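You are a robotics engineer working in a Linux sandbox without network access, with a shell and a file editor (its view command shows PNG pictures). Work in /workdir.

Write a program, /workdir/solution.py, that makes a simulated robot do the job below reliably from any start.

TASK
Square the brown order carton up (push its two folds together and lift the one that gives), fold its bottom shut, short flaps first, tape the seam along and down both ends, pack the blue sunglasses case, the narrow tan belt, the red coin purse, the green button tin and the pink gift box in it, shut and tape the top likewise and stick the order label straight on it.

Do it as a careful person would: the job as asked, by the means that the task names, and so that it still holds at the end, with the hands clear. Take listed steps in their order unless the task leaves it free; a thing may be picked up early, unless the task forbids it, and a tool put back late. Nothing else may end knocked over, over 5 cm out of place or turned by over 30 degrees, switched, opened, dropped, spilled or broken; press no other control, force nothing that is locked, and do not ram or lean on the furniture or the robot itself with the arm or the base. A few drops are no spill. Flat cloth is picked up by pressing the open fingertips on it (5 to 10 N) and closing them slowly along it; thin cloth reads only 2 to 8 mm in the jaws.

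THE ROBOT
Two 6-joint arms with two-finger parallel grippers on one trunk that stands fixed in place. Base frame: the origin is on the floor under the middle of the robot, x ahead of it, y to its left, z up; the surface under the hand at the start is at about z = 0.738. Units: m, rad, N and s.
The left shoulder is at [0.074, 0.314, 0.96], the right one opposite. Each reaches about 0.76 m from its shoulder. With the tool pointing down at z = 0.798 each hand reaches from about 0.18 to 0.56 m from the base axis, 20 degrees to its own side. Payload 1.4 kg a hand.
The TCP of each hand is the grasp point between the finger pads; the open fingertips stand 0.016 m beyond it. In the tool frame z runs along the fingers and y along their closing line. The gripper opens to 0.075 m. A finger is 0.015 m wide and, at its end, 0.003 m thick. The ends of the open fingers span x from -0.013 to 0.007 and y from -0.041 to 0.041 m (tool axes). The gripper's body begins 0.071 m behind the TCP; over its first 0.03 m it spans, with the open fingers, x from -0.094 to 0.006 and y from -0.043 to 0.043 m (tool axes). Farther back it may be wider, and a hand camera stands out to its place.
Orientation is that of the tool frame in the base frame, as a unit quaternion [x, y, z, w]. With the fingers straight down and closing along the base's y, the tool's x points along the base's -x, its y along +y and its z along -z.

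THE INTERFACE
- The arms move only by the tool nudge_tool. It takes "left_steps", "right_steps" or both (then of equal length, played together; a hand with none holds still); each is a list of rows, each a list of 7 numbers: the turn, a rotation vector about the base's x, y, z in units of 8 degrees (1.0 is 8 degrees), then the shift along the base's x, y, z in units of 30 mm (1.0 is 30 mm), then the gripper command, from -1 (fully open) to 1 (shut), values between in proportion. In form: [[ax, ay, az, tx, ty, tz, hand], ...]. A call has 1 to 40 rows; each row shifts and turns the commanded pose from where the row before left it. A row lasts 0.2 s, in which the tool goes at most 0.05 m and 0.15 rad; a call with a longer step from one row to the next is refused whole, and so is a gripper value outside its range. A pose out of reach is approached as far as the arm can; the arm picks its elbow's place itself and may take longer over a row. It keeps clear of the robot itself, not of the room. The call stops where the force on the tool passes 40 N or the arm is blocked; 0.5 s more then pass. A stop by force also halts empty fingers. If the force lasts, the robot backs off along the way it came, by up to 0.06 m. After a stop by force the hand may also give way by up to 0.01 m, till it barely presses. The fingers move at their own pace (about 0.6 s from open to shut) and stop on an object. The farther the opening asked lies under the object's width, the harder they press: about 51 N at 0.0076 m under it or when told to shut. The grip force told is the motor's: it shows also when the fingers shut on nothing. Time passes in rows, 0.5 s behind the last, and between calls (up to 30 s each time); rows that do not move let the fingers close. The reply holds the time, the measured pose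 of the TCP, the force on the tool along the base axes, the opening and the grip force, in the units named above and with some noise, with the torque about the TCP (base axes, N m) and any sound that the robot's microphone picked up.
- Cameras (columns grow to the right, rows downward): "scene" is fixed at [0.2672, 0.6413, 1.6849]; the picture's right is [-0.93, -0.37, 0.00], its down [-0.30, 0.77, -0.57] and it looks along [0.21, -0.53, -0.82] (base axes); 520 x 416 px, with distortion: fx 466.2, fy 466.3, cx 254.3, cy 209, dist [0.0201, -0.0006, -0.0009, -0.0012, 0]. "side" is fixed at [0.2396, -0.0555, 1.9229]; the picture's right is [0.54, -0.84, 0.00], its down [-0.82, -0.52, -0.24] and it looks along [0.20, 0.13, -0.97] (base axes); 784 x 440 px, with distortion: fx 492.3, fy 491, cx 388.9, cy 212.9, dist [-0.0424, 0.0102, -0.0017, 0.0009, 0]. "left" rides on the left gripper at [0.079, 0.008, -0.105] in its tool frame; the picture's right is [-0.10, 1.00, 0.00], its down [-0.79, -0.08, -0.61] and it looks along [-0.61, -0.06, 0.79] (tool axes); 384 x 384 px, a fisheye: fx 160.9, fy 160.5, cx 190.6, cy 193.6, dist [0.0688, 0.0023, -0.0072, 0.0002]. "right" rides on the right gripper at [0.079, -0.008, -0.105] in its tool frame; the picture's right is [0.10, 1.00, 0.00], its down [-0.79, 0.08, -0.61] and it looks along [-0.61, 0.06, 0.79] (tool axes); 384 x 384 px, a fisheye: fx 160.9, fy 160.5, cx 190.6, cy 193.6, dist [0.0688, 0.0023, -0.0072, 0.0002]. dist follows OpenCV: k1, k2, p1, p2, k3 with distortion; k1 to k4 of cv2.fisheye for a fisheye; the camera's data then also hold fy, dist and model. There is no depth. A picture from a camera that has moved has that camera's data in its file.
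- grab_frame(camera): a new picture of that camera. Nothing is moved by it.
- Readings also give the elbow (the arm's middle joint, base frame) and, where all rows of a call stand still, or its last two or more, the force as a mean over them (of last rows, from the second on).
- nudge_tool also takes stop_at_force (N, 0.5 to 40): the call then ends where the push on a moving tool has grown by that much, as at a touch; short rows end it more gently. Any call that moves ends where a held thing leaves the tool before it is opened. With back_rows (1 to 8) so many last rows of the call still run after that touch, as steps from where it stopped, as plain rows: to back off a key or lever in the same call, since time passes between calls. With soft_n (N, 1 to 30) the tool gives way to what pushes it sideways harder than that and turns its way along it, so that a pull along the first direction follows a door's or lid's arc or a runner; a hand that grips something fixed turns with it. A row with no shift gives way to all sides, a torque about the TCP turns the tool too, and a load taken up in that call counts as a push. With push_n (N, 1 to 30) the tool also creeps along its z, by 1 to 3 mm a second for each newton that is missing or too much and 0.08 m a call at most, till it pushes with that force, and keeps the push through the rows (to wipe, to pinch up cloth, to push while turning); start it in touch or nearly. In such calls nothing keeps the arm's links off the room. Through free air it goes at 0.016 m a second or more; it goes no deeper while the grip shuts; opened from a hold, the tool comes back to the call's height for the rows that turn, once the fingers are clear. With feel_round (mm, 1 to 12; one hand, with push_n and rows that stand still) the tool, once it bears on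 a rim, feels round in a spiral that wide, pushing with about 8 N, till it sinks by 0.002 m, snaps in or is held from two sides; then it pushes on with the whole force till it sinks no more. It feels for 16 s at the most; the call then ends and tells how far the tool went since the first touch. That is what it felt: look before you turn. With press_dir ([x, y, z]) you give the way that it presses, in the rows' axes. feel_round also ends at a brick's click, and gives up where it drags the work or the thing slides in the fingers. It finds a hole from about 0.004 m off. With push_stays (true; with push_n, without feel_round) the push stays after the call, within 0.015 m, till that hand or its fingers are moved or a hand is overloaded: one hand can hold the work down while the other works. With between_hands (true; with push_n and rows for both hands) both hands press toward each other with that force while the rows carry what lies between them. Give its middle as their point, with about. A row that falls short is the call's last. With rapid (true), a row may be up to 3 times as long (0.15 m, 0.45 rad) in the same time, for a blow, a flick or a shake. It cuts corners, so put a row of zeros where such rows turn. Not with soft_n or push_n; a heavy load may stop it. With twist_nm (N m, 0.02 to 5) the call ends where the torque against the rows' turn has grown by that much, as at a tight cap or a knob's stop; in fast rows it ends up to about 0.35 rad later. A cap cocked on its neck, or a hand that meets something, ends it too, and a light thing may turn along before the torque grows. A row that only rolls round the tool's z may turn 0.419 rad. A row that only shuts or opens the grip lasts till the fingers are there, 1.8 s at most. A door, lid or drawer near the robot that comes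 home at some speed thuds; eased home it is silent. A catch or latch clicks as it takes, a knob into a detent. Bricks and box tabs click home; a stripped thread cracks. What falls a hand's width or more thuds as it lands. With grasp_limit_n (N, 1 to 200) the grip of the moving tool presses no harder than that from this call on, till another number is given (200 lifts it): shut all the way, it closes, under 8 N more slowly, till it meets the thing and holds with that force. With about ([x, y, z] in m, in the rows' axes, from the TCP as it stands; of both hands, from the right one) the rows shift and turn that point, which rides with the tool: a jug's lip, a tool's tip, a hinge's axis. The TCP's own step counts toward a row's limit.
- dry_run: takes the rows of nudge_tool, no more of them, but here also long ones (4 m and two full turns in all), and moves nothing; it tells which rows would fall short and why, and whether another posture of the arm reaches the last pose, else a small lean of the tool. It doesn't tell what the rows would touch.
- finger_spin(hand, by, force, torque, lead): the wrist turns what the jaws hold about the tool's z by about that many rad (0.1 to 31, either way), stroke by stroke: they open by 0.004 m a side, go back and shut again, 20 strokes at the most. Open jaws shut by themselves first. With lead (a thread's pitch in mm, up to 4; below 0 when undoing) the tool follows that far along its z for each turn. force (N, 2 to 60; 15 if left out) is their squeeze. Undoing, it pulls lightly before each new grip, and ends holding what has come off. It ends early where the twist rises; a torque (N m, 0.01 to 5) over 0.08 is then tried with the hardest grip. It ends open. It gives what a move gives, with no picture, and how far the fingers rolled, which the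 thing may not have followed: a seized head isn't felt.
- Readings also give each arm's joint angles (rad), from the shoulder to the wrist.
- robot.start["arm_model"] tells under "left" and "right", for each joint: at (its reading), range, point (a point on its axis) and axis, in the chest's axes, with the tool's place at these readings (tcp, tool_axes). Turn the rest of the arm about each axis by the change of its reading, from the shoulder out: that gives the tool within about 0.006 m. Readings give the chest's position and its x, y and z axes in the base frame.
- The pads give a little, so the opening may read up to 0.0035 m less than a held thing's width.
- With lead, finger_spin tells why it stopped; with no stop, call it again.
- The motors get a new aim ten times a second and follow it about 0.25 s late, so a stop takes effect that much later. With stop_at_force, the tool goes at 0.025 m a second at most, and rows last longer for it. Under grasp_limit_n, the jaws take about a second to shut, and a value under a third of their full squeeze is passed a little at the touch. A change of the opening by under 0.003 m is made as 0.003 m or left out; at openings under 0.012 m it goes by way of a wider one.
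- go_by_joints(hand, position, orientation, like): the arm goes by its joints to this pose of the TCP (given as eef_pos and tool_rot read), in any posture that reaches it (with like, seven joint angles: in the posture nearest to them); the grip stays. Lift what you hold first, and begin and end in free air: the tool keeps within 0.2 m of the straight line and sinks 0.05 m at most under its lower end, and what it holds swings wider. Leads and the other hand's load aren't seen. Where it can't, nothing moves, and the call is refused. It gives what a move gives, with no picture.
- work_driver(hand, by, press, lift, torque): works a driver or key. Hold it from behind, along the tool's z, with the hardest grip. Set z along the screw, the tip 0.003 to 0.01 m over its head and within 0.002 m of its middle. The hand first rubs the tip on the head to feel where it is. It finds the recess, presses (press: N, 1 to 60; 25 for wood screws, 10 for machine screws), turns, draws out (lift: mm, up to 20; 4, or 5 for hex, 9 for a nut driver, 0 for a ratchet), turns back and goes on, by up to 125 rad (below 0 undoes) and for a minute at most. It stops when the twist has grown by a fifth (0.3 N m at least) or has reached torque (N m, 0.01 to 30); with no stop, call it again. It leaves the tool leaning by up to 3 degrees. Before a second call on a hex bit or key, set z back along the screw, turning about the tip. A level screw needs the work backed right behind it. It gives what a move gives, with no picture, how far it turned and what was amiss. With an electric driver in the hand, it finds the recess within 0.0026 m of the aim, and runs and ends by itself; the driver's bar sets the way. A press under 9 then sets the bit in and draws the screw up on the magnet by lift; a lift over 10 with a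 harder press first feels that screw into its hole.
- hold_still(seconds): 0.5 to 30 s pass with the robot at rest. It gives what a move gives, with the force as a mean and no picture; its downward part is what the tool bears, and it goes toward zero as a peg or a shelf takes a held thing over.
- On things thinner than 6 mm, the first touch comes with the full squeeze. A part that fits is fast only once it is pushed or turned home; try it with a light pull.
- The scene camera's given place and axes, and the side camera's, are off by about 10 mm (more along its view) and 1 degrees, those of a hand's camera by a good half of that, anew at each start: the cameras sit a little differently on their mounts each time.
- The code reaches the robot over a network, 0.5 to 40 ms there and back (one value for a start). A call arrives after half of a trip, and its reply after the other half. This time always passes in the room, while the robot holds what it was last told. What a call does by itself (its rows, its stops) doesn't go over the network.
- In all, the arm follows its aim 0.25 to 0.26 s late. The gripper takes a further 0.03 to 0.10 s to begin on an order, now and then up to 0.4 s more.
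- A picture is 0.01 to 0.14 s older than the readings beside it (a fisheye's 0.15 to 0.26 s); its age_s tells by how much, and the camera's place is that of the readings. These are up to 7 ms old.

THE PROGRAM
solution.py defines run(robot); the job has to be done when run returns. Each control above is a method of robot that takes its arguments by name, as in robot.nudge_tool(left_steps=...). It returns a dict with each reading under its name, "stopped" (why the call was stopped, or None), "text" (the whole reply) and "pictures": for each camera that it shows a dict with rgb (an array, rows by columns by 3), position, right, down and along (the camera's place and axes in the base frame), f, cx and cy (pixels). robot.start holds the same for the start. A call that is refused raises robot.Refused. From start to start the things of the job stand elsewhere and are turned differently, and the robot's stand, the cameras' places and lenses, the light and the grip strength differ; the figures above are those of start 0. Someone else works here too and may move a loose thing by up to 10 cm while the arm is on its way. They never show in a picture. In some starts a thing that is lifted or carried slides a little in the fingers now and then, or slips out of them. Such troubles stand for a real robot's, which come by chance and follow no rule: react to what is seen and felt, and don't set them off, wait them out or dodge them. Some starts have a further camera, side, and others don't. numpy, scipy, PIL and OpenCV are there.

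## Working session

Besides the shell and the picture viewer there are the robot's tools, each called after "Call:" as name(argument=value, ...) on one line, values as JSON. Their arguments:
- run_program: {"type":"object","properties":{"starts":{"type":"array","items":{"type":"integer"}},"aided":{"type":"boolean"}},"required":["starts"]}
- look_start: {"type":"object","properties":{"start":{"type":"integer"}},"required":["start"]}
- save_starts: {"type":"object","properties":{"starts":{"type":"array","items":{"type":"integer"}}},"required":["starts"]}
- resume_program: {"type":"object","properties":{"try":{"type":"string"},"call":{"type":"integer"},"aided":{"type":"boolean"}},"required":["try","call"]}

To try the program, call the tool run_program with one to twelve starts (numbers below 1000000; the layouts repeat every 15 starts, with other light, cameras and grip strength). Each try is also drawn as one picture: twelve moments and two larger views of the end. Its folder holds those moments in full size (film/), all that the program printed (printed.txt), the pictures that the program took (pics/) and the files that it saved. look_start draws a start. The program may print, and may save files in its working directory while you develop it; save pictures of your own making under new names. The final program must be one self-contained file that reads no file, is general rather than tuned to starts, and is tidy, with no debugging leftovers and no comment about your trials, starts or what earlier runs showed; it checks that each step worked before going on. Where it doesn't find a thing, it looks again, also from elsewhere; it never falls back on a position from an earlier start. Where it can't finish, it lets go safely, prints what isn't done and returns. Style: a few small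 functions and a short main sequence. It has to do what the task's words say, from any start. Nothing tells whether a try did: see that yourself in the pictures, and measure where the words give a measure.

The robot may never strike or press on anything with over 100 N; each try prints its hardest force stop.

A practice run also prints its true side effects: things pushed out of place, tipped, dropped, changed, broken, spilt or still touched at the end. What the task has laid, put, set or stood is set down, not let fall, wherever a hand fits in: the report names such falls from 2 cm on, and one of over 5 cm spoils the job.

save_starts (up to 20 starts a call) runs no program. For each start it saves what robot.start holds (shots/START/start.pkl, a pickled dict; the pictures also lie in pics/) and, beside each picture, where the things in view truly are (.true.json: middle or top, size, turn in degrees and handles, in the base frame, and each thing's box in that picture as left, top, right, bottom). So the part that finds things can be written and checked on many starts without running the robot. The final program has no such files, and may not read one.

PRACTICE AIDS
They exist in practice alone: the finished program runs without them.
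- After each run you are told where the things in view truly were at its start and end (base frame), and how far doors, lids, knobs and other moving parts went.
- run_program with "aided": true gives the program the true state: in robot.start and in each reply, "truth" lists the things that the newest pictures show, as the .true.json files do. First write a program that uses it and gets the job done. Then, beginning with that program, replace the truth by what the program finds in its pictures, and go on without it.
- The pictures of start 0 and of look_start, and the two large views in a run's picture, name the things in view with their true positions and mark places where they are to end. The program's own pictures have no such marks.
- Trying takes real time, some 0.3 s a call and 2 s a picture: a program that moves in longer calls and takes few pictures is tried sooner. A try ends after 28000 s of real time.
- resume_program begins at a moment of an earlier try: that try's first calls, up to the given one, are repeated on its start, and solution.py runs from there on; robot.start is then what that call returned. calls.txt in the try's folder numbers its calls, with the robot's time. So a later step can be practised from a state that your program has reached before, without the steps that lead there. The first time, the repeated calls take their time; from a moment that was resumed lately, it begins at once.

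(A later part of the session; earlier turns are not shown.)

```bash
cd /workdir; cat src/25_things.py src/40_find.py src/45_grasp.py
```

```text
# ---------------------------------------------------------------- what things look like

# Hue (degrees), saturation and brightness, each from and to, once the table has its usual green.
COLOURS = {"table": (85, 175, 0.09, 0.35, 0.15, 1), "card": (15, 72, 0.2, 1, 0.1, 1),
           "white": (0, 360, 0, 0.12, 0.52, 1), "paper": (0, 360, 0, 0.1, 0.74, 1),
           "grey": (0, 360, 0, 0.17, 0.15, 0.72), "scarlet": (340, 378, 0.53, 1, 0.1, 1),
           "red": (340, 378, 0.3, 1, 0.12, 1), "amber": (18, 62, 0.45, 1, 0.15, 1),
           "tan": (10, 45, 0.33, 1, 0.15, 1), "green": (80, 160, 0.25, 1, 0.12, 1),
           "blue": (195, 255, 0.22, 1, 0.08, 1), "pink": (280, 374, 0.035, 0.55, 0.2, 1)}
TABLE_GREEN = (0.59, 0.71, 0.61)

LENGTH, WIDTH, WALL, FLAP, CARD, SLIT = 0.24, 0.17, 0.102, 0.085, 0.003, 0.006
TOP, END = shift(z=(WALL + CARD) / 2), LENGTH / 2 + CARD
OPEN, AJAR, SHUT = (0, 0), (90, 54), (90, 90)
TRAY, TRAY_FLOOR, FEEDER_HEIGHT, LABEL = (0.21, 0.28), 0.004, 0.075, np.array([0.114, 0.076])
GUN_HEIGHT, HANDLE_Y = 0.029, -0.015
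ROLL, ROLLER, ROLLER_RADIUS = shift(0.04, 0.011), shift(0.143, -0.047), 0.012
ON_ROLLER = pointing(0 * X, Y, -X) @ inverse(ROLLER)
# Colour, plan (two sides or a diameter), height and the radius of the edges.
GOODS = {"sunglasses case": ("blue", (0.135, 0.048), 0.034, 0.015),
         "belt": ("tan", (0.056,), 0.028, 0.003), "coin purse": ("red", (0.072, 0.046), 0.024, 0.009),
         "button tin": ("green", (0.051,), 0.023, 0.003),
         "gift box": ("pink", (0.048, 0.048), 0.026, 0.002)}

# Blocks are (pose, size). Marks are (colour, weight, points), a weight below 0 for "not this";
# marks on edges also have the normals of both faces, and count only where they are the outline.
Shape = collections.namedtuple("Shape", "blocks marks")


class Thing:
    """Something on the table, where it was last seen or put."""

    def __init__(self, shape, pose):
        self.shape, self.pose, self.home = shape, pose, None
        self.views, self.score = [], 0.0

    def blocks(self):
        return [(self.pose @ pose, size) for pose, size in self.shape.blocks]

    def edges(self):
        return edge_points(self.shape.blocks, 4)


def edge_points(blocks, count):
    return np.vstack([apply(pose, outline(size[:2], -size[2] / 2, size[2] / 2, count=count))
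                      for pose, size in blocks])


def distances(points, blocks):
    """How far each point lies outside the nearest of the blocks."""
    nearest = np.ones(points.shape[:-1])
    for pose, size in blocks:
        beyond = abs((points - place(pose)) @ pose[:3, :3]) - np.array(size) / 2
        nearest = np.minimum(nearest, norm(np.maximum(beyond, 0)) + np.minimum(beyond.max(-1), 0))
    return nearest


def outline(plan, *heights, grown=0.0, count=6):
    """Points round a rectangle or a circle at each of the heights."""
    side = np.column_stack([np.linspace(-1, 1, count, endpoint=False), -np.ones(count)])
    ring = np.vstack([side, -side, side[:, ::-1] * [-1, 1], side[:, ::-1] * [1, -1]])
    ring = (unit(ring) if len(plan) == 1 else ring) * (np.array(plan) / 2 + grown)
    return np.vstack([np.insert(ring, 2, z, axis=1) for z in heights])


def contour_marks(colour, blocks):
    """Marks just within and just beyond the outer edges of blocks."""
    hull = ConvexHull(edge_points(blocks, 1))
    normals, found = hull.equations[:, :3], []
    for (face, corner), neighbour in np.ndenumerate(hull.neighbors):
        if face < neighbour and normals[face] @ normals[neighbour] < 0.95:
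            a, b = hull.points[np.delete(hull.simplices[face], corner)]
            found += [(point, normals[face], normals[neighbour])
                      for point in np.linspace(a, b, 2 + int(norm(b - a) / 0.04))[1:-1]
                      if distances(point, blocks) < 0.005]
    points, *faces = np.swapaxes(found, 0, 1)
    return [(colour, weight, points + beyond * unit(sum(faces)), *faces)
            for weight, beyond in ((1, -0.005), (-1, 0.003))]


def flat_shape():
    plan = (WALL + 2 * FLAP, LENGTH + WIDTH)
    return Shape([(shift(z=CARD), (*plan, 2 * CARD))],
                 [("card", 1, outline(plan, CARD, grown=-0.003, count=10)),
                  ("card", -1, outline(plan, CARD, grown=0.012))])


def carton_shape(lower=OPEN, upper=OPEN):
    """Walls and flaps about the middle, x along the seam; each end's short and long flap angle."""
    short_sides, long_sides = plates = [], []
    for quarter in range(4):
        long = quarter % 2
        across, along = (WIDTH, LENGTH) if long else (LENGTH, WIDTH)
        wall = turn(Z, 90 * quarter) @ shift((across + CARD) / 2) @ turn(Y, -90)
        plates[long].append((wall, (WALL, along + CARD, CARD)))
        for end, angles in ((1, upper), (-1, lower)):
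            hinge = shift(end * (WALL / 2 - 0.005 * (not long))) @ turn(Y, -end * angles[long])
            plates[long].append((wall @ hinge @ shift(end * FLAP / 2), (FLAP, along - SLIT, CARD)))
    return Shape(short_sides + long_sides,
                 contour_marks("card", short_sides) + contour_marks("card", long_sides))


def good_shape(colour, plan, height, radius):
    sides = outline(plan, max(radius, 0.4 * height), height - radius, grown=-0.003)
    step = np.arange(len(sides)) % 6
    return Shape([(shift(z=height / 2), (plan[0], plan[-1], height))],
                 [(colour, 2, sides[(step != 3) & ((step > 0) | (radius < 0.005))]),
                  (colour, -1, outline(plan, 0.6 * height, grown=0.007 + height / 2 - radius))]
                 + (colour == "pink") * [("scarlet", -2, sides)])


def gun_shape():
    """The tape gun on its side, x from the handle to the head."""
    handle = shift(-0.082, HANDLE_Y)
    return Shape([(handle, (0.131, 0.022, 0.03)), (ROLL, (0.1, 0.1, 0.056)),
                  (shift(0.122, -0.025), (0.064, 0.075, 0.056))],
                 [("red", 1, apply(handle, outline((0.131, 0.022), -0.01, 0.01, grown=-0.002))),
                  ("red", 1, apply(ROLL, outline((0.068,), 0.028))),
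                  ("amber", 1, apply(ROLL, outline((0.098,), 0.026)))])


def tape_shape():
    """The standing gun's tape about the roller, as seen from ahead: up to the roll and round it."""
    path = np.vstack([apply(ROLLER, np.linspace((-0.012, -0.003, 0), (-0.05, 0.065, 0), 8)),
                      place(ROLL @ turn(Z, np.arange(-150, -29, 15)) @ shift(0.051))])
    return Shape([], [("amber", weight, apply(ON_ROLLER, np.vstack([path + z * Z, path - z * Z])))
                      for weight, z in ((1, 0.021), (-1, 0.028))])


def label_shape(pose=np.eye(4)):
    return Shape([(pose, (*LABEL, 0))],
                 [("white", weight, apply(pose, outline(LABEL, 0, grown=-0.003 * weight, count=10)))
                  for weight in (1, -1)])


def feeder_shape():
    """The feeder about its label's middle, x from the label's free end inward."""
    body, plan = shift(0.026), (0.118, 0.12)
    rim = apply(body, outline(plan, 0, grown=-0.007, count=10))
    return Shape([(body @ shift(z=-FEEDER_HEIGHT / 2), (*plan, FEEDER_HEIGHT))],
                 [("paper", 2, outline(LABEL, 0, grown=-0.003, count=10)),
                  ("paper", -1, outline(LABEL, 0, grown=0.003, count=10)),
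                  ("grey", 1, rim[rim[:, 0] > -0.025]), ("table", -1, rim)])


def tray_shape(laden=True):
    return Shape([(shift(z=0.006), (*TRAY, 0.012))] + laden * [(shift(z=0.02), (0.18, 0.25, 0.036))],
                 [("table", -1, outline(TRAY, 0.008, grown=-0.003)),
                  ("card", -1, outline(TRAY, 0.008, grown=-0.015)),
                  ("table", 1, outline(TRAY, 0.006, grown=0.012))])


def board_shape():
    """The instruction board about the middle of its foot; it leans back along x."""
    face, plan = turn(Y, -70) @ shift(0.21), (0.42, 0.42)
    foot = np.linspace((0, -0.2, 0), (0, 0.2, 0), 15)
    beside = outline(plan, 0, grown=0.012, count=14)
    return Shape([(face @ shift(z=-0.04), (0.44, 0.44, 0.08))],
                 [("white", 1, foot + [0.003, 0, 0.008]), ("table", 1, foot - 0.008 * X),
                  ("white", 1, apply(face, outline(plan, 0, grown=-0.006))),
                  ("table", -3, apply(face, outline(plan, 0, grown=-0.03))),
                  ("table", 1, apply(face, beside[abs(beside[:, 0] + 0.14) < 0.06]))])


def table_shape():
    """The table top about the middle of its near edge."""
    edge = np.linspace((0, -0.45, 0), (0, 0.45, 0), 30)
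    return Shape([(shift(0.5, 0, -0.2), (1.0, 2.0, 0.4))],
                 [("table", 1, edge + 0.008 * X), ("table", -1, edge - 0.012 * X)])


# ---------------------------------------------------------------- finding things in pictures

def table_colour(views):
    pixels = np.vstack([view.rgb[view.clear > 0][::7] for view in views]).astype(float)
    green = (pixels[:, 1] > 1.05 * pixels[:, [0, 2]].max(1)) & (pixels[:, 1] > 80)
    if green.sum() < 200:
        raise Trouble(f"the {views[0].hand} camera does not show the table")
    return np.median(pixels[green], 0)


def colour_mask(view, colour):
    balanced = [np.interp(view.rgb[..., c], [0, view.green[c], 255], [0, TABLE_GREEN[c], 1])
                for c in range(3)]
    hsv = cv2.cvtColor(np.dstack(balanced).astype(np.float32), cv2.COLOR_RGB2HSV)
    low, high = COLOURS[colour][::2], COLOURS[colour][1::2]
    hsv[..., 0] = (hsv[..., 0] - low[0]) % 360 + low[0]
    mask = ((hsv >= low) & (hsv <= high)).all(-1).astype(np.float32)
    return cv2.morphologyEx(mask, cv2.MORPH_CLOSE, np.ones((3, 3)))


@functools.lru_cache(120)
def evidence(view, colour, wanted, blur):
    """For each pixel, how much it speaks for (up to 1) or against (down to -1) a mark on it."""
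    if blur > 1:
        return cv2.GaussianBlur(evidence(view, colour, wanted, 1), None, blur)
    mask = colour_mask(view, colour)
    wrong = cv2.GaussianBlur(1 - mask if wanted else mask, None, 0.9)
    return (wanted - wrong ** 2) * view.clear


def agreement(views, shape, poses, blur=1):
    """How well the pictures bear out each of the poses: 1 at best."""
    total, seen = 0, 1e-9
    for colour, weight, points, *faces in shape.marks:
        for view in views:
            pixels = view.pixels(apply(poses, points)).astype(np.float32)
            found = cv2.remap(evidence(view, colour, weight > 0, blur), pixels, None,
                              cv2.INTER_LINEAR)
            in_view = 0.15 + 0.85 * cv2.remap(view.clear, pixels, None, cv2.INTER_NEAREST)
            if faces:
                sight = apply(inverse(poses), place(view.pose)[None]) - points
                counts = dot(sight, faces[0]) * dot(sight, faces[1]) < 0
                found, in_view = found * counts, in_view * counts
            total += abs(weight) * found.mean(-1)
            seen += max(weight, 0) * in_view.mean(-1)
    return total / seen


def strip_colours(view, face, start, end):
    """The colours of a strip along a face's x and those beside it, as logarithms of the table's."""
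    x, y = np.meshgrid(np.arange(start, end, 0.004), np.outer((0.008, 0.015, 0.035, 0.045), (-1, 1)))
    pixels = view.pixels(apply(face, np.dstack([x, y, 0 * x]))).astype(np.float32)
    colours = cv2.remap(cv2.blur(view.rgb, (3, 3)), pixels, None, cv2.INTER_LINEAR)
    return np.log((colours.reshape(2, 4, -1, 3).mean(1) + 1) / view.green)


def contrast(view, face, start, end):
    """How much that strip stands out, bit by bit."""
    return np.ptp(strip_colours(view, face, start, end), axis=0).max(1)


def displaced(pose, changes):
    """A pose shifted and turned in level axes that share its heading, and sheared in its own."""
    level = frame(place(pose)) @ turn(Z, heading(pose))
    shear = np.eye(4) + changes[..., 6, None, None] * np.outer((1, 0, 0, 0), (0, 1, 0, 0))
    return level @ twist(changes[..., :6]) @ inverse(level) @ pose @ shear


def on_table(reach, degrees, height=0.0, shear=0.0):
    """The spread of a thing that stands on a level surface."""
    return np.array([reach, reach, height, 0, 0, np.radians(degrees), shear])


def fit(views, shape, guess, spread, count=1500):
    """The pose within the spread of a guess that suits the pictures best, and how well.

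    Many rivals are refined side by side, and the poorer ones drop out one after the other.
    """
    trials = spread * RANDOM.uniform(-1, 1, (1, count, 7)) * np.linspace(0, 20, count).clip(0, 1)[:, None]
    step = np.minimum(spread, [0.03, 0.03, 0.02, 0.3, 0.3, 0.3, 0.3])
    for scale in np.geomspace(1, 0.02, 30):
        blur = 6 if scale > 0.7 else 3 if scale > 0.35 else 1
        scores = agreement(views, shape, displaced(guess, np.vstack(trials)), blur)
        scores = scores.reshape(trials.shape[:2]) - (abs(trials) > spread)[..., :3].any(-1)
        rivals = np.argsort(-scores.max(0))[:int(1 + scale * count ** 0.5)]
        best = trials[scores.argmax(0)[rivals], rivals]
        trials = best + scale * step * RANDOM.uniform(-1, 1, (8 + 50 // len(best), *best.shape))
        trials[0] = best
    return displaced(guess, best[0]), scores.max()


# ---------------------------------------------------------------- looking over the table

# The left hand's place, direction and roll; the right hand mirrors it.
SURVEY = [((0.28, 0.52, 0.98), (0.7, 0.1, -1), 0), ((0.43, 0.50, 0.93), (0.9, 0.3, -1), 70),
          ((0.42, 0.38, 0.91), (0.5, -1.0, -1), 20), ((0.30, 0.30, 1.05), (1.0, -1.2, -0.8), -70),
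          ((0.44, 0.28, 0.92), (1.0, 0.0, -1), -80), ((0.40, 0.17, 0.90), (0.4, -0.5, -1), -20),
          ((0.42, 0.15, 1.02), (1.0, -0.5, -0.6), 40), ((0.36, 0.25, 0.98), (0.9, 0.5, -1), 20)]


def survey(rig):
    """Looks over the table from many postures and calibrates arms and cameras on the pictures."""
    views = []
    for spot, along, roll in SURVEY:
        mirror = {hand: np.array([1, SIDE[hand], 1]) for hand in HANDS}
        rig.play(rig.arcs(rig.pose, {hand: pointing(spot * mirror[hand], along * mirror[hand], Y)
                                     @ turn(Z, roll * SIDE[hand]) for hand in HANDS}))
        views += rig.look(*HANDS)
    rig.offsets, rig.mounts = calibrate(views)
    rig.pose = {hand: rig.felt_pose(hand) for hand in HANDS}
    rig.greens = {hand: table_colour([v for v in views if v.hand == hand]) for hand in HANDS}
    for view in views:
        view.green = rig.greens[view.hand]
    return views


def spot(thing, views, spread, least, count=1500):
    """Notes where the pictures show a thing. Tells whether they do."""
    pose, thing.score = fit(views, thing.shape, thing.pose, spread, count)
    if thing.score > least:
        thing.pose = pointing(place(pose), pose[:3, 2], np.cross(pose[:3, 2], pose[:3, 0]))
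        thing.views = views
    return thing.score > least


def look_at(rig, pose, outlooks, stray=0.0):
    """A view of a place from each (hand, camera offset); a hand without an offset stays put."""
    views = []
    for hand, offset in outlooks:
        if offset is not None:
            rig.aim(hand, place(pose), offset + stray * RANDOM.uniform((0, -1, 0), 1))
        views += rig.look(hand)
    return views


def find(rig, name, outlooks, spread, least):
    """The pose of a thing, which is looked for from the outlooks and from elsewhere till it shows."""
    thing, carton = rig.things[name], rig.things["carton"]
    for stray in (0, 0.06, 0.1):
        views = look_at(rig, thing.pose, outlooks, stray)
        if name in ("tray", *GOODS):
            for view in views:
                view.hide(carton.pose, 1.1 * np.sort(carton.edges(), 0)[[0, -1]])
        if spot(thing, views, spread * (1 + 8 * stray), least):
            return thing.pose
    raise Trouble(f"the {name} is not to be seen")


def recheck(rig, name, views):
    """Refines a thing's pose with further views, unless they show that it has been moved."""
    thing = rig.things[name]
    here = fit(views, thing.shape, thing.pose, on_table(0.008, 2), 100)[1]
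    if here < max(0.35, fit(views, thing.shape, thing.pose, on_table(0.11, 25))[1] - 0.15):
        raise Trouble(f"the {name} is no longer where it was")
    spot(thing, thing.views + views, on_table(0.01, 4, shear=0.1 * (name == "carton")), 0.4, 300)


def map_table(rig):
    """Finds the flat carton, which gives the table's height, and then all that stands round it."""
    views = survey(rig)

    def add(name, shape, guess, spread):
        rig.things[name] = Thing(shape, guess)
        if not spot(rig.things[name], views, spread, 0.3, 4000):
            hand = LEFT if place(guess)[1] > 0 else RIGHT
            find(rig, name, [(hand, (-0.2, y, 0.4)) for y in (-0.1, 0.1)], spread, 0.4)

    add("carton", flat_shape(), shift(0.45, 0.05, 0.74), on_table(0.25, 60, 0.03))
    top = place(rig.things["carton"].pose)[2]
    add("table", table_shape(), shift(0.25, 0, top), on_table(0.2, 20) * [1, 0, 1, 1, 1, 1, 1])
    add("board", board_shape(), shift(0.75, 0, top), on_table(0.25, 45))
    add("tape gun", gun_shape(), shift(0.5, -0.35, top + GUN_HEIGHT), on_table(0.25, 60))
    add("label feeder", feeder_shape(), shift(0.5, -0.45, top + FEEDER_HEIGHT), on_table(0.25, 60))
    add("tray", tray_shape(), shift(0.5, 0.5, top), on_table(0.25, 90))


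# ---------------------------------------------------------------- taking hold of things

BACK = shift(z=-0.08)


def gripping(point, yaw, sway, lean):
    """A tool pose at a point; the hand leans toward its camera and sways toward a finger."""
    return frame(point) @ turn(Z, yaw) @ turn(X, sway) @ turn(Y, -lean) @ DOWN


def lack(rig, hand, poses, but=(), wanted=0.015):
    """How much room an arm is short of at the tightest of the poses."""
    return max(0, wanted - np.min(rig.ease(hand, poses, but)))


def take(rig, hand, name, grip, width, squeeze=200):
    """Shuts a hand on a thing, unless a last look shows that it has been moved meanwhile."""
    thing, opening = rig.things[name], rig.opening[hand]
    rig.reach({hand: thing.pose @ grip @ BACK})
    recheck(rig, name, rig.look(hand))
    rig.move({hand: thing.pose @ grip @ [shift(z=-0.04), shift()]}, 0.08)
    rig.grip(hand, 0, grasp_limit_n=squeeze)
    if abs(rig.gap(hand) - width) > 0.004 + width / 10 or rig.gap(hand) < width / 4:
        rig.grip(hand, opening)
        raise Trouble(f"the {name} is not in the fingers")


def draw_clear(rig, hand):
    if rig.clearance(hand, rig.pose[hand]) < 0.01:
        poses = frame(RANDOM.uniform(-0.03, 0.03, (300, 3))) @ rig.felt_pose(hand)
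        rig.move({hand: poses[rig.ease(hand, poses, other=rig.pose[OTHER[hand]]).argmax()]}, 0.05)


def let_go(rig, but=None):
    """Puts back what the hands hold, notes where they have lost a thing, and draws them clear."""
    for hand, load in list(rig.held.items()):
        if rig.gap(hand) < load.width - 0.008 or "left the" in (rig.reading["stopped"] or ""):
            thing = rig.things[load.name]
            strayed = place(rig.felt_pose(hand) @ inverse(load.grip) - thing.pose)
            thing.pose = shift(*strayed[:2]) @ thing.pose
            rig.release(hand, 0.02)
    for hand in sorted(HANDS, key=lambda hand: hand in rig.held):
        draw_clear(rig, hand)
        if hand in rig.held and rig.held[hand].name != but:
            rig.reach({hand: shift(z=0.06) @ rig.held[hand].origin})
            rig.move({hand: rig.held[hand].origin}, 0.05)
            rig.release(hand, min(WIDE, rig.gap(hand) + 0.02))
            rig.move({hand: rig.pose[hand] @ BACK})


def insist(rig, step, *details):
    """Does a step, and starts it afresh if it does not work."""
    trouble = None
    for _ in range(4):
        try:
            if trouble:
                print(f"Trying again: {trouble}.")
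                let_go(rig, but="label")
            return step(rig, *details)
        except Trouble as latest:
            trouble = latest
    raise Defeat(trouble)
```

```bash
cd /workdir; cat src/55_fold.py src/70_pack.py src/80_label.py src/90_main.py
```

```text
# ---------------------------------------------------------------- folding the flaps

LEANS = {LEFT: turn(Z, 50) @ turn(Y, -57), RIGHT: turn(Y, -42)}
# How far fingers and card give for each newton, beyond what the motors feel.
UNFELT_GIVE = 0.002


def at_flap(hand, carton, quarter, angle, lean, lever, push=0.0, beyond=0.0, more=0 * Z):
    """Shut fingertips on the outside of an upper flap; `quarter` counts walls from the -x end."""
    long = quarter % 2
    hinge = carton @ turn(Z, 90 * quarter) @ shift(-((WIDTH if long else LENGTH) + CARD) / 2, 0,
                                                    WALL / 2 - 0.005 * (not long))
    inward = turn(Y, angle)[:3, 0]
    return fingertips(hand, hinge, apply(turn(Y, angle), (-CARD / 2 - beyond, 0, lever)), lean,
                      push * inward + more, -inward)


def at_short_flap(hand, carton, angle, *effort):
    lean = turn(Y, -np.interp(angle, (90, 150), (42, 20)))
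    return at_flap(hand, carton, 2 * (hand == LEFT), angle, lean, 0.06, *effort)


def at_long_flap(hand, carton, angle, *effort):
    return at_flap(hand, carton, 1 if hand == LEFT else 3, angle, LEANS[hand], 0.063, *effort)


def sweep(rig, pose_for, angles, *effort):
    """Takes each hand along with its flap from one angle to another."""
    carton = rig.things["carton"].pose
    rig.move({hand: [pose_for(hand, carton, angle, *effort) for angle in np.linspace(*ends, 10)]
              for hand, ends in angles.items()}, 0.06)


def crease(rig, pose_for, angles, sprung, shape):
    """Holds two folded flaps till they have set, lets them spring back, and checks the outcome."""
    carton = rig.things["carton"].pose
    rig.wait(12)
    short = max(norm(place(rig.felt_pose(hand) - pose_for(hand, carton, angles[hand])))
                for hand in HANDS)
    sweep(rig, pose_for, {hand: (angles[hand], sprung) for hand in HANDS})
    rig.move(both(pose_for, carton, sprung, 0, 0.03))
    if short > 0.02:
        raise Trouble("a flap has not gone down")
    rig.things["carton"].shape = shape
    if effort(find_carton(rig), carton) > 0.03:
        raise Trouble("the carton has slid away instead of folding")


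def fold_short_flaps(rig, lower):
    """Creases the short flaps so far that they spring back to level, unless goods are in the way."""
    carton, angles = find_carton(rig), {LEFT: 155, RIGHT: 155 if lower == OPEN else 105}
    rig.opening = dict.fromkeys(HANDS, 0)
    rig.reach(both(at_short_flap, carton, 0, 0, 0.03))
    rig.move(both(at_short_flap, carton, 0), 0.06)
    sweep(rig, at_short_flap, {hand: (0, angles[hand]) for hand in HANDS}, 4)
    crease(rig, at_short_flap, angles, 40, carton_shape(lower, (90, 0)))


def pinning(thrust):
    """A push that holds the carton down; friction on the table takes the rest of the thrust."""
    return np.array([thrust / 2, 0, -19])


def push_flap(rig, hand, folding, backing):
    """Folds a long flap bit by bit; each soft arm pushes the harder, the more it is felt to give."""
    def lag(arm, pose):
        return place(pose @ FINGERTIP - rig.felt_pose(arm) @ FINGERTIP)

    def inward(angle):
        return unit(place(folding(angle) - folding(angle, 0, 0.01)))

    other, stance = OTHER[hand], rig.felt_pose(OTHER[hand])
    rig.move({hand: folding(0)}, 0.05)
    angle, push, thrust = 10, 7.0, 7.0
    while angle <= 90:
        if max(push, thrust) > 20:
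            raise Trouble("a long flap does not give")
        level = np.cos(np.radians(angle))
        sunk = -UNFELT_GIVE * push * level
        rig.move({hand: folding(angle, push, sunk), other: backing(thrust * level)}, 0.05)
        lags = lag(hand, folding(angle, 0, sunk)) @ inward(angle), -lag(other, stance) @ inward(0)
        push, thrust = np.maximum(5, (push, thrust) + 250 * np.array(lags))
        angle += 10 * (sum(lags) < 0.00025 * angle)


def fold_over_tuck(rig):
    """Folds the right long flap while the left hand pins the far short one down on the goods."""
    def tucking(angle, force=0 * Z):
        return at_flap(LEFT, carton @ shift(0, -0.032), 0, angle, turn(Z, 180) @ turn(Y, -30), 0.012,
                       more=apply(turn(Z, 90), force))

    def folding(angle, *effort):
        return at_flap(RIGHT, carton @ shift((angle - 90) / 1800), 3, angle, turn(Y, -64), 0.063, *effort)

    carton = rig.things["carton"].pose
    above = tucking(90) @ shift(z=-0.12)
    rig.reach({RIGHT: folding(0, 0, 0.03), LEFT: above})
    rig.move({LEFT: [tucking(60), tucking(100, pinning(0))]}, 0.06)
    push_flap(rig, RIGHT, folding, lambda thrust: tucking(100, pinning(thrust)))
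    rig.move({LEFT: [tucking(90), above]})


def fold_against_brace(rig):
    """Folds the right long flap while the left hand backs the other one, too low to bend it."""
    def bracing(*effort):
        return at_flap(LEFT, carton, 1, 8, LEANS[LEFT], 0.03, *effort)

    carton = rig.things["carton"].pose
    folding = functools.partial(at_long_flap, RIGHT, carton)
    rig.reach({LEFT: bracing(0, 0.03), RIGHT: folding(0, 0, 0.03)})
    rig.move({LEFT: bracing()}, 0.05)
    push_flap(rig, RIGHT, folding, bracing)


def fold_long_flaps(rig, lower):
    """Creases the long flaps, one hand always holding the light carton while the other folds."""
    def holding(force):
        return at_long_flap(RIGHT, carton, 90, 2, 0, force)

    bring_carton(rig, taping_place(rig), 0.015, lower == SHUT)
    carton, rig.opening = rig.things["carton"].pose, dict.fromkeys(HANDS, 0)
    (fold_against_brace if lower == OPEN else fold_over_tuck)(rig)
    rig.move({RIGHT: [holding(0), holding(pinning(0))]}, 0.06)
    folding = functools.partial(at_long_flap, LEFT, carton)
    rig.go(LEFT, folding(0, 0, 0.03))
    push_flap(rig, LEFT, folding, lambda thrust: holding(pinning(thrust)))
    crease(rig, at_long_flap, dict.fromkeys(HANDS, 90), 50, carton_shape(lower, AJAR))


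# ---------------------------------------------------------------- packing

EASY_REACH, GRIP_HEIGHT, HOVER = 0.43, 0.022, 0.025
FLOOR = shift(z=0.0065 - WALL / 2)
# Where each thing goes on the carton's floor. The left end stays free for its flap to swing in.
SLOTS = {"sunglasses case": (-0.028, -0.04, 0), "belt": (-0.062, 0.036, 0),
         "gift box": (0.002, 0.038, 0), "button tin": (-0.062, 0.036, 0.028),
         "coin purse": (-0.028, -0.04, 0.034)}


def find_tray(rig):
    outlooks = [(LEFT, offset) for offset in ((-0.2, 0.1, 0.25), (0, -0.2, 0.25), (-0.05, 0, 0.3))]
    return find(rig, "tray", outlooks, on_table(0.11, 30), 0.5)


def find_goods(rig):
    """Finds the tray afresh, and the things on it."""
    tray, floor = rig.things["tray"], find_tray(rig) @ shift(z=TRAY_FLOOR)
    tray.shape = tray_shape(laden=False)
    for name, good in GOODS.items():
        rig.things[name] = Thing(good_shape(*good), floor)
        spot(rig.things[name], tray.views, on_table(0.12, 90), 0.35, 4000)


def drag_tray(rig, goal):
    """Pinches the tray's rim and slides the tray to a pose."""
    tray = rig.things["tray"]
    grips = np.array([gripping(point, quarter + 90 * (abs(point[0]) > 0.1), 0, lean)
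                      for point in np.delete(outline(TRAY, 0.019, grown=-0.002), np.s_[::6], 0)
                      for quarter in (0, 180) for lean in (0, 12, 25)])
    rig.opening[LEFT] = 0.03
    poses = np.array([tray.pose @ grips, goal @ grips])
    ease = rig.ease(LEFT, np.vstack([poses, poses @ BACK]), ["tray", "table", *GOODS]).min(0)
    ease = np.minimum(ease, rig.clearance(LEFT, poses[0], ["tray", "table"]) + 0.005)
    grip = grips[(np.minimum(ease, 0.02) - 0.02 * grips[:, 2, 2]).argmax()]
    take(rig, LEFT, "tray", grip, 0.003, 30)
    rig.move({LEFT: goal @ grip}, 0.04)
    rig.grip(LEFT, 0.02)
    rig.move({LEFT: goal @ grip @ BACK})
    tray.pose = goal


def near_place(rig):
    """Where the tray is out of the way, and near enough to take things from it from above."""
    def pose(x, y):
        return shift(x, y) @ rig.things["tray"].pose

    def cost(*values):
        too_far = norm((place(pose(*values)) - arm_base(LEFT))[:2]) - EASY_REACH
        return 0.3 * max(0, too_far) + misplaced(rig, "tray", pose(*values), but=GOODS)

    return pose(*search(cost, (0, 0), (0.25, 0.25)))


def fetch_tray(rig):
    tray = rig.things["tray"]
    rig.park(RIGHT)
    find_goods(rig)
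    if tray.home is None:
        tray.home = tray.pose
    goal = near_place(rig)
    if effort(tray.pose, goal) > 0.03:
        drag_tray(rig, goal)
        find_goods(rig)
    if norm(place(tray.pose - goal)) > 0.035:
        raise Trouble("the tray has not come near")


def return_tray(rig):
    for tolerance in (0.02, 0.03, 0.04):
        if effort(find_tray(rig), rig.things["tray"].home) < tolerance:
            return
        drag_tray(rig, rig.things["tray"].home)
    raise Trouble("the tray is not back in its place")


def plan_grip(rig, name, lean):
    """A grip on one of the goods, in its frame, that leans about so much."""
    def grip(yaw, sway, lean):
        return gripping(GRIP_HEIGHT * Z, yaw, sway, lean)

    def cost(*values):
        pose = rig.things[name].pose @ grip(*values)
        return (lack(rig, LEFT, [pose, pose @ BACK], [name, "tray", "table"], 0.012)
                + 0.0001 * (abs(values[1]) + abs(values[2] - lean)))

    plan = GOODS[name][1]
    choices = [search(cost, (yaw, 0, lean), (45 if len(plan) == 1 else 4, 10, 45 - lean), 150)
               for yaw in range(0, 360, 90 if plan[0] == plan[-1] else 180)]
    return grip(*min(choices, key=lambda values: cost(*values)))


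def way_into_carton(rig, slot):
    """Tool poses from above the flaps to just over a slot; the arm has to lean more, the higher it is."""
    def pose(height, x, y, *angles):
        return carton.pose @ FLOOR @ gripping((x, y, height + GRIP_HEIGHT), *angles)

    def cost(*values):
        poses = np.array([pose(height - lower, *values) for lower in (0, 0 if way else HOVER)])
        wrist_motor = arm_links(LEFT, solve_arm(LEFT, poses)[0])[4]
        return max(lack(rig, LEFT, poses, ["table"]), 0.064 - distances(wrist_motor, carton.blocks()).min())

    carton, values, way = rig.things["carton"], (*slot[:2], 180, 0, -400 * slot[0]), []
    for height in np.linspace(slot[2] + HOVER, 0.225, 6):
        values = search(cost, values, (0.025, 0.02, 15, 12, 15) if way else (0, 0, 18, 12, 10), 250)
        way.insert(0, pose(height, *values))
    return np.array(way)


def pack(rig, name):
    """Takes one of the goods and sets it down in its slot."""
    good, width = rig.things[name], GOODS[name][1][-1]
    find(rig, name, [(LEFT, (-0.14, 0.07, 0.19)), (LEFT, (-0.03, -0.14, 0.2))], on_table(0.11, 90), 0.4)
    rig.opening[LEFT] = width
    slanted = way_into_carton(rig, SLOTS[name])[-1]
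    rig.opening[LEFT] = WIDE
    grip = plan_grip(rig, name, np.degrees(np.arcsin(-slanted[2, 0])))
    take(rig, LEFT, name, grip, width, 20)
    rig.carry(LEFT, name, grip, np.insert(good.edges(), 3, 0, axis=1))
    rig.move({LEFT: [shift(z=0.015) @ rig.pose[LEFT], shift(z=0.015) @ rig.pose[LEFT] @ BACK]}, 0.08)
    rig.reach({LEFT: way_into_carton(rig, SLOTS[name])[0]})
    find(rig, "carton", [(RIGHT, (-0.08, -0.33, 0.27)), (LEFT, None)], on_table(0.11, 25), 0.5)
    way = way_into_carton(rig, SLOTS[name])
    lowest = apply(inverse(rig.things["carton"].pose @ FLOOR) @ way[-1] @ inverse(grip), good.edges())
    rig.move({LEFT: [*way, shift(z=SLOTS[name][2] + 0.002 - lowest[:, 2].min()) @ way[-1]]}, 0.06)
    if rig.gap(LEFT) < 0.01:
        raise Trouble(f"the {name} has slipped out")
    rig.release(LEFT, width + 0.012)
    rig.move({LEFT: way[::-1]}, 0.1)
    del rig.things[name]


# ---------------------------------------------------------------- the label

PINCHED = shift(0.014 - LABEL[0] / 2)
DROOPING = PINCHED @ turn(Y, 45) @ inverse(PINCHED)
PEELING = shift([0, -0.03, -0.05, -0.05], 0, [0, 0.01, 0.05, 0.12])
LAYING = shift([0.036, 0.036, 0.018, 0.006, 0], 0, [0.1, 0.077, 0.057, 0.034, 0.013])
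LEAVING = shift([-0.04, -0.1], 0, [0.013, 0.063])
LABEL_OUTLOOKS = [(LEFT, (x, 0.14, 0.17)) for x in (-0.06, 0.06)]


def pinching(tilt, yaw, side):
    """A grip on the label's free end, in the label's frame."""
    return (PINCHED @ turn(Y, tilt) @ turn(Z, yaw) @ pointing(0 * X, X, side * Z)
            @ inverse(FINGERTIP))


def label_place(rig):
    """The middle of the near top flap."""
    return rig.things["carton"].pose @ TOP @ shift(0, 0.041)


def peel_label(rig):
    """Draws the label off its feeder with a grip that also serves for laying it down."""
    def cost(tilt, yaw, side):
        grip = pinching(tilt, yaw, side)
        return (lack(rig, RIGHT, feeder.pose @ [grip @ BACK, *(PEELING @ grip)], ["label feeder"], 0.02)
                + lack(rig, RIGHT, label_place(rig) @ LAYING[:-1] @ pinching(35, yaw, side)))

    feeder, rig.opening[RIGHT] = rig.things["label feeder"], 0.035
    find(rig, "label feeder", [(RIGHT, (-0.12, y, 0.18)) for y in (-0.08, 0.1)], on_table(0.11, 30), 0.4)
    choices = [search(cost, (25, 0, side), (20, 50, 0)) for side in (-1, 1)]
    tilt, yaw, side = min(choices, key=lambda values: cost(*values))
    take(rig, RIGHT, "label feeder", pinching(tilt, yaw, side), 0)
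    rig.move({RIGHT: feeder.pose @ PEELING @ pinching(tilt, yaw, side)}, 0.04)
    label = rig.things["label"] = Thing(label_shape(DROOPING), feeder.pose)
    rig.carry(RIGHT, "label", pinching(35, yaw, side), np.insert(label.edges(), 3, 0.005, axis=1))


def dabbing(label, x, y, height, press=0):
    return fingertips(LEFT, label, (x, y, height), turn(Z, 200) @ turn(Y, -25), -press * Z)


def lay_label(rig):
    """Lays the label down from its far end, and holds it there while the fingers slip off it."""
    label, hovering, grip = rig.things["label"], label_place(rig) @ LAYING[0], rig.held[RIGHT].grip
    rig.reach({RIGHT: hovering @ grip})
    label.pose, rig.opening[LEFT] = hovering, 0
    grip = inverse(find(rig, "label", LABEL_OUTLOOKS, on_table(0.02, 12), 0.45)) @ hovering @ grip
    spot(rig.things["carton"], label.views, SHOVED, 0.55)
    label.pose = label_place(rig)
    rig.go(LEFT, dabbing(label.pose, 0.1, 0, 0.05))
    rig.move({RIGHT: label.pose @ LAYING @ grip}, 0.04)
    rig.move({LEFT: [dabbing(label.pose, 0.015, 0, 0.03), dabbing(label.pose, 0.015, 0, 0, 8)]}, 0.06)
    rig.release(RIGHT, 0.008)
    rig.move({RIGHT: label.pose @ LEAVING @ grip}, 0.025)
    rig.move({LEFT: dabbing(label.pose, 0.015, 0, 0.03)})


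def stick_label(rig):
    """Presses the label on all over, and checks that it lies straight."""
    if RIGHT in rig.held:
        lay_label(rig)
    target = label_place(rig)
    rig.things["label"] = Thing(label_shape(), target)
    spots = list(itertools.product(np.linspace(0.048, -0.048, 7), (0, -0.026, 0.026)))
    rig.reach({LEFT: dabbing(target, *spots[0], 0.03)})
    rig.move({LEFT: [dabbing(target, *spot, *step) for spot in spots
                     for step in ((0.015, 0), (0, 7), (0, 7), (0, 7), (0.015, 0), (0.015, 0))]})
    label = find(rig, "label", LABEL_OUTLOOKS, on_table(0.03, 20), 0.45)
    spot(rig.things["carton"], rig.things["label"].views, SHOVED, 0.55)
    if abs(heading(inverse(label_place(rig)) @ label)) > 8:
        raise Defeat("the label has stuck crooked")


# ---------------------------------------------------------------- the job

STEPS = [("finding the things", map_table),
         ("squaring the carton up", square_up),
         ("standing it bottom up", tip_over, spread_on),
         ("folding the short bottom flaps", fold_short_flaps, OPEN),
         ("folding the long bottom flaps", fold_long_flaps, OPEN),
         ("taping the bottom", tape_shut, OPEN),
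         ("turning the carton upright", turn_upright),
         ("fetching the tray", fetch_tray),
         *[(f"packing the {name}", pack, name) for name in SLOTS],
         ("putting the tray back", return_tray),
         ("folding the short top flaps", fold_short_flaps, SHUT),
         ("folding the long top flaps", fold_long_flaps, SHUT),
         ("taping the top", tape_shut, SHUT),
         ("taking the label", peel_label),
         ("sticking it on", stick_label)]


def run(robot):
    rig = Rig(robot)
    for number, (_, *step) in enumerate(STEPS):
        try:
            insist(rig, *step)
        except Defeat as trouble:
            print(f"Stopping: {trouble}. Not done:", ", ".join(name for name, *_ in STEPS[number:]))
            break
    with contextlib.suppress(Trouble):
        let_go(rig)
        for hand in HANDS:
            rig.park(hand)
```

```bash
cd /workdir; cat full.sh gom.sh tr.sh; cat tmp/corner.py; cat mock.py; cat tmp/t.py; cat ed.py
```

```text
#!/bin/bash
cat > /workdir/solution.py <<F
import sys; sys.path.insert(0,'/workdir')
from seq import *
def run(robot):
    rig=Rig(Spy(robot))
    with open('out.txt','w',1) as f, contextlib.redirect_stdout(f): ${1:-steps(rig)}
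F
#!/bin/bash
# gom.sh '{start:(run,call,"statements"),...}'  -> throw-away solution.py that resumes by the start in its folder name
cat > /workdir/solution.py <<F
import sys; sys.path.insert(0,'/workdir')
from seq import *
def run(robot):
    s=int(os.getcwd().split('start')[-1].split('_')[0]);r,n,todo=$1[s]
    rig=load('%03d_start%d'%(r,s),n,robot)
    with open('out.txt','w',1) as f, contextlib.redirect_stdout(f):
        save(rig)
        try: exec(todo,{**globals(),'rig':rig})
        except Trouble as e: print('TROUBLE',e,[f.name for f in __import__('traceback').extract_tb(e.__traceback__)])
F
#!/bin/bash
for d in runs/$1_start*; do echo "== $d"; grep -E "TROUBLE|GAVE|ALL DONE|LABEL|  tape|!!|  # " $d/out.txt | grep -vE "\['heard: (rip|snap|, )*'\]" | sed "s/'insist', //g;s/'logged', //g;s/, '_play2', 'play'//" | cut -c1-${2:-170} | uniq -f3; done
from dev import *
import glob,re
rows=[]
for d in sorted(sum([glob.glob(f'runs/{r}_start*') for r in sys.argv[1:]],[])):
    run=d[5:];txt=open(d+'/out.txt').read();L=log(run)
    for a,b in zip(re.findall(r'see (\d+) tape 0',txt),re.findall(r'(\d+) DONE use_gun',txt)):
        C=load(run,int(b)).things['carton'].pose@TOP
        E=[e for e in L if int(a)<e['n']<int(b)];P=A([1000*place(inverse(C)@e['felt'][RIGHT]@inverse(SECOND_GRIP)@ROLLER) for e in E]);F=A([A(e['r']['right_wrist_force'])@C[:3,:3] for e in E])
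        i=np.argmax(P[:,2]<-50);P=P[i:];F=F[i:];zt=P[8,2];zn=P[15,2]
        print(run[-7:],a,'top %d %d'%(zt,zn),' '.join('%d,%d'%(P[k,0],P[k,2]-(zt if k<12 else zn)+12) +('|' if k==7 else '') for k in(2,3,4,5,6,7,15,16,17,18,19,20)),'F',F[[2,3,19,20],0].round())
"""kinematics-only stand-in, to check reach and routes offline"""
import dev
from dev import *
_take=dev.take;_crease=dev.crease;_look_at=dev.look_at
class Mock:
    class Refused(Exception): pass
    def __init__(s,poses): s.P=dict(poses);s.g={h:.075 for h in HANDS};s.t=0;s.n=0;s.now={};s.T={};s.start=s.read()
    def read(s):
        r=dict(text='',stopped=None,time=s.t,heard='rip')
        for h in HANDS: r.update({h+'_eef_pos':place(s.P[h]),h+'_joint angles':np.insert(solve_arm(h,s.P[h])[0],2,0),h+'_wrist_force':[0,7*SIDE[h],0],h+'_wrist_torque':[0,0,0],h+'_finger_gap':s.g[h]})
        return r
    def nudge_tool(s,**k):
        s.n+=1
        for h in HANDS:
            for r in map(A,k.get(h+'_steps',[])):
                assert norm(r[3:6])*.03<=.05 and rad(norm(r[:3])*8)<=.15,r
                s.P[h]=frame(place(s.P[h])+.03*r[3:6],Rotation.from_rotvec(rad(8*r[:3])).as_matrix()@s.P[h][:3,:3]);s.g[h]=max((1-r[6])*WIDE/2,getattr(s,'w',0))
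        s.t+=.5+.2*max(len(k.get(h+'_steps',[])) for h in HANDS);return s.read()
    def hold_still(s,seconds): s.t+=seconds;s.n+=1;return s.read()
def mocked(rig):
    fixkeys(rig)
    rig.__dict__.setdefault("held",{});rig.things["tray"].shape=tray_shape();rig.offsets={h:np.zeros(6) for h in HANDS};rig.sent=dict(rig.pose);rig.robot=Mock(rig.pose);rig.reading=rig.robot.start
    [t.__dict__.setdefault("views",[]) for t in rig.things.values()]
    Rig.look=lambda s,*h:[];dev.spot=lambda *a:True
    def play(s,paths,**o):
        for h,P in paths.items():
            q,m=solve_arm(h,A(P));w=[f.function for f in __import__('inspect').stack(0)[1:4]]
            if m.min()<0.02: print('!! reach',w,h,m.argmin(),len(P),m.min().round(2),q[m.argmin()])
            th,s.things=s.things,{k:t for k,t in s.things.items() if k=='board'}
            c=s.clearance(h,A(P),other=A(paths.get(OTHER[h],s.pose[OTHER[h]])));c2=s.clearance(h,A(P));s.things=th
            if c.min()<.003: print('!! near',w,h,c.argmin(),len(P),c.min().round(3),'arm' if c2.min()>c.min() else 'body/board')
        return dev._play(s,paths,**o)
    def take(rig,h,n,g,w,*a): rig.robot.w=w;return _take(rig,h,n,g,w,*a)
    dev.take=take;dev.contrast=lambda *a:np.ones(3);dev.look_at=lambda *a:_look_at(*a) or [type("V",(),dict(hide=lambda *a:0))()]
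    def crease(rig,f,a,*m): rig.move({h:f(h,rig.things['carton'].pose,a[h]) for h in HANDS});return _crease(rig,f,a,*m)
    dev.crease=crease;Arms.play=play;return rig
from mock import *
import seq,dev,io
dev.snap=dev.save=dev.st=lambda *a:0
for s in map(int,sys.argv[1:] or (15,16,17,20,21,22,24,25,26,28,29)):
    rig=mocked(pickle.load(open(f'tmp/rig{s}.pkl','rb')));t=time.time();f=io.StringIO();rig.patience=2
    with contextlib.redirect_stdout(f): steps(rig,1)
    print('==',s,'t %.0f cpu %.0f'%(rig.robot.t,time.time()-t),*['\n'+l for l in f.getvalue().split('\n') if l and not l.startswith(('STEP','ALL','  tape'))])
"""tiny editing helpers"""
import glob
def path(k): return k if '.' in k else glob.glob(f'/workdir/src/{k}*')[0]
def rep(k,*pairs):
    p=path(k);s=open(p).read()
    for a,b in zip(pairs[::2],pairs[1::2]):
        assert a in s,(p,a);s=s.replace(a,b)
    open(p,'w').write(s)
def cut(k,start,end,new):
    p=path(k);s=open(p).read();a=s.index(start);b=s.index(end,a+1) if end else len(s)
    open(p,'w').write(s[:a]+new+s[b:])
```

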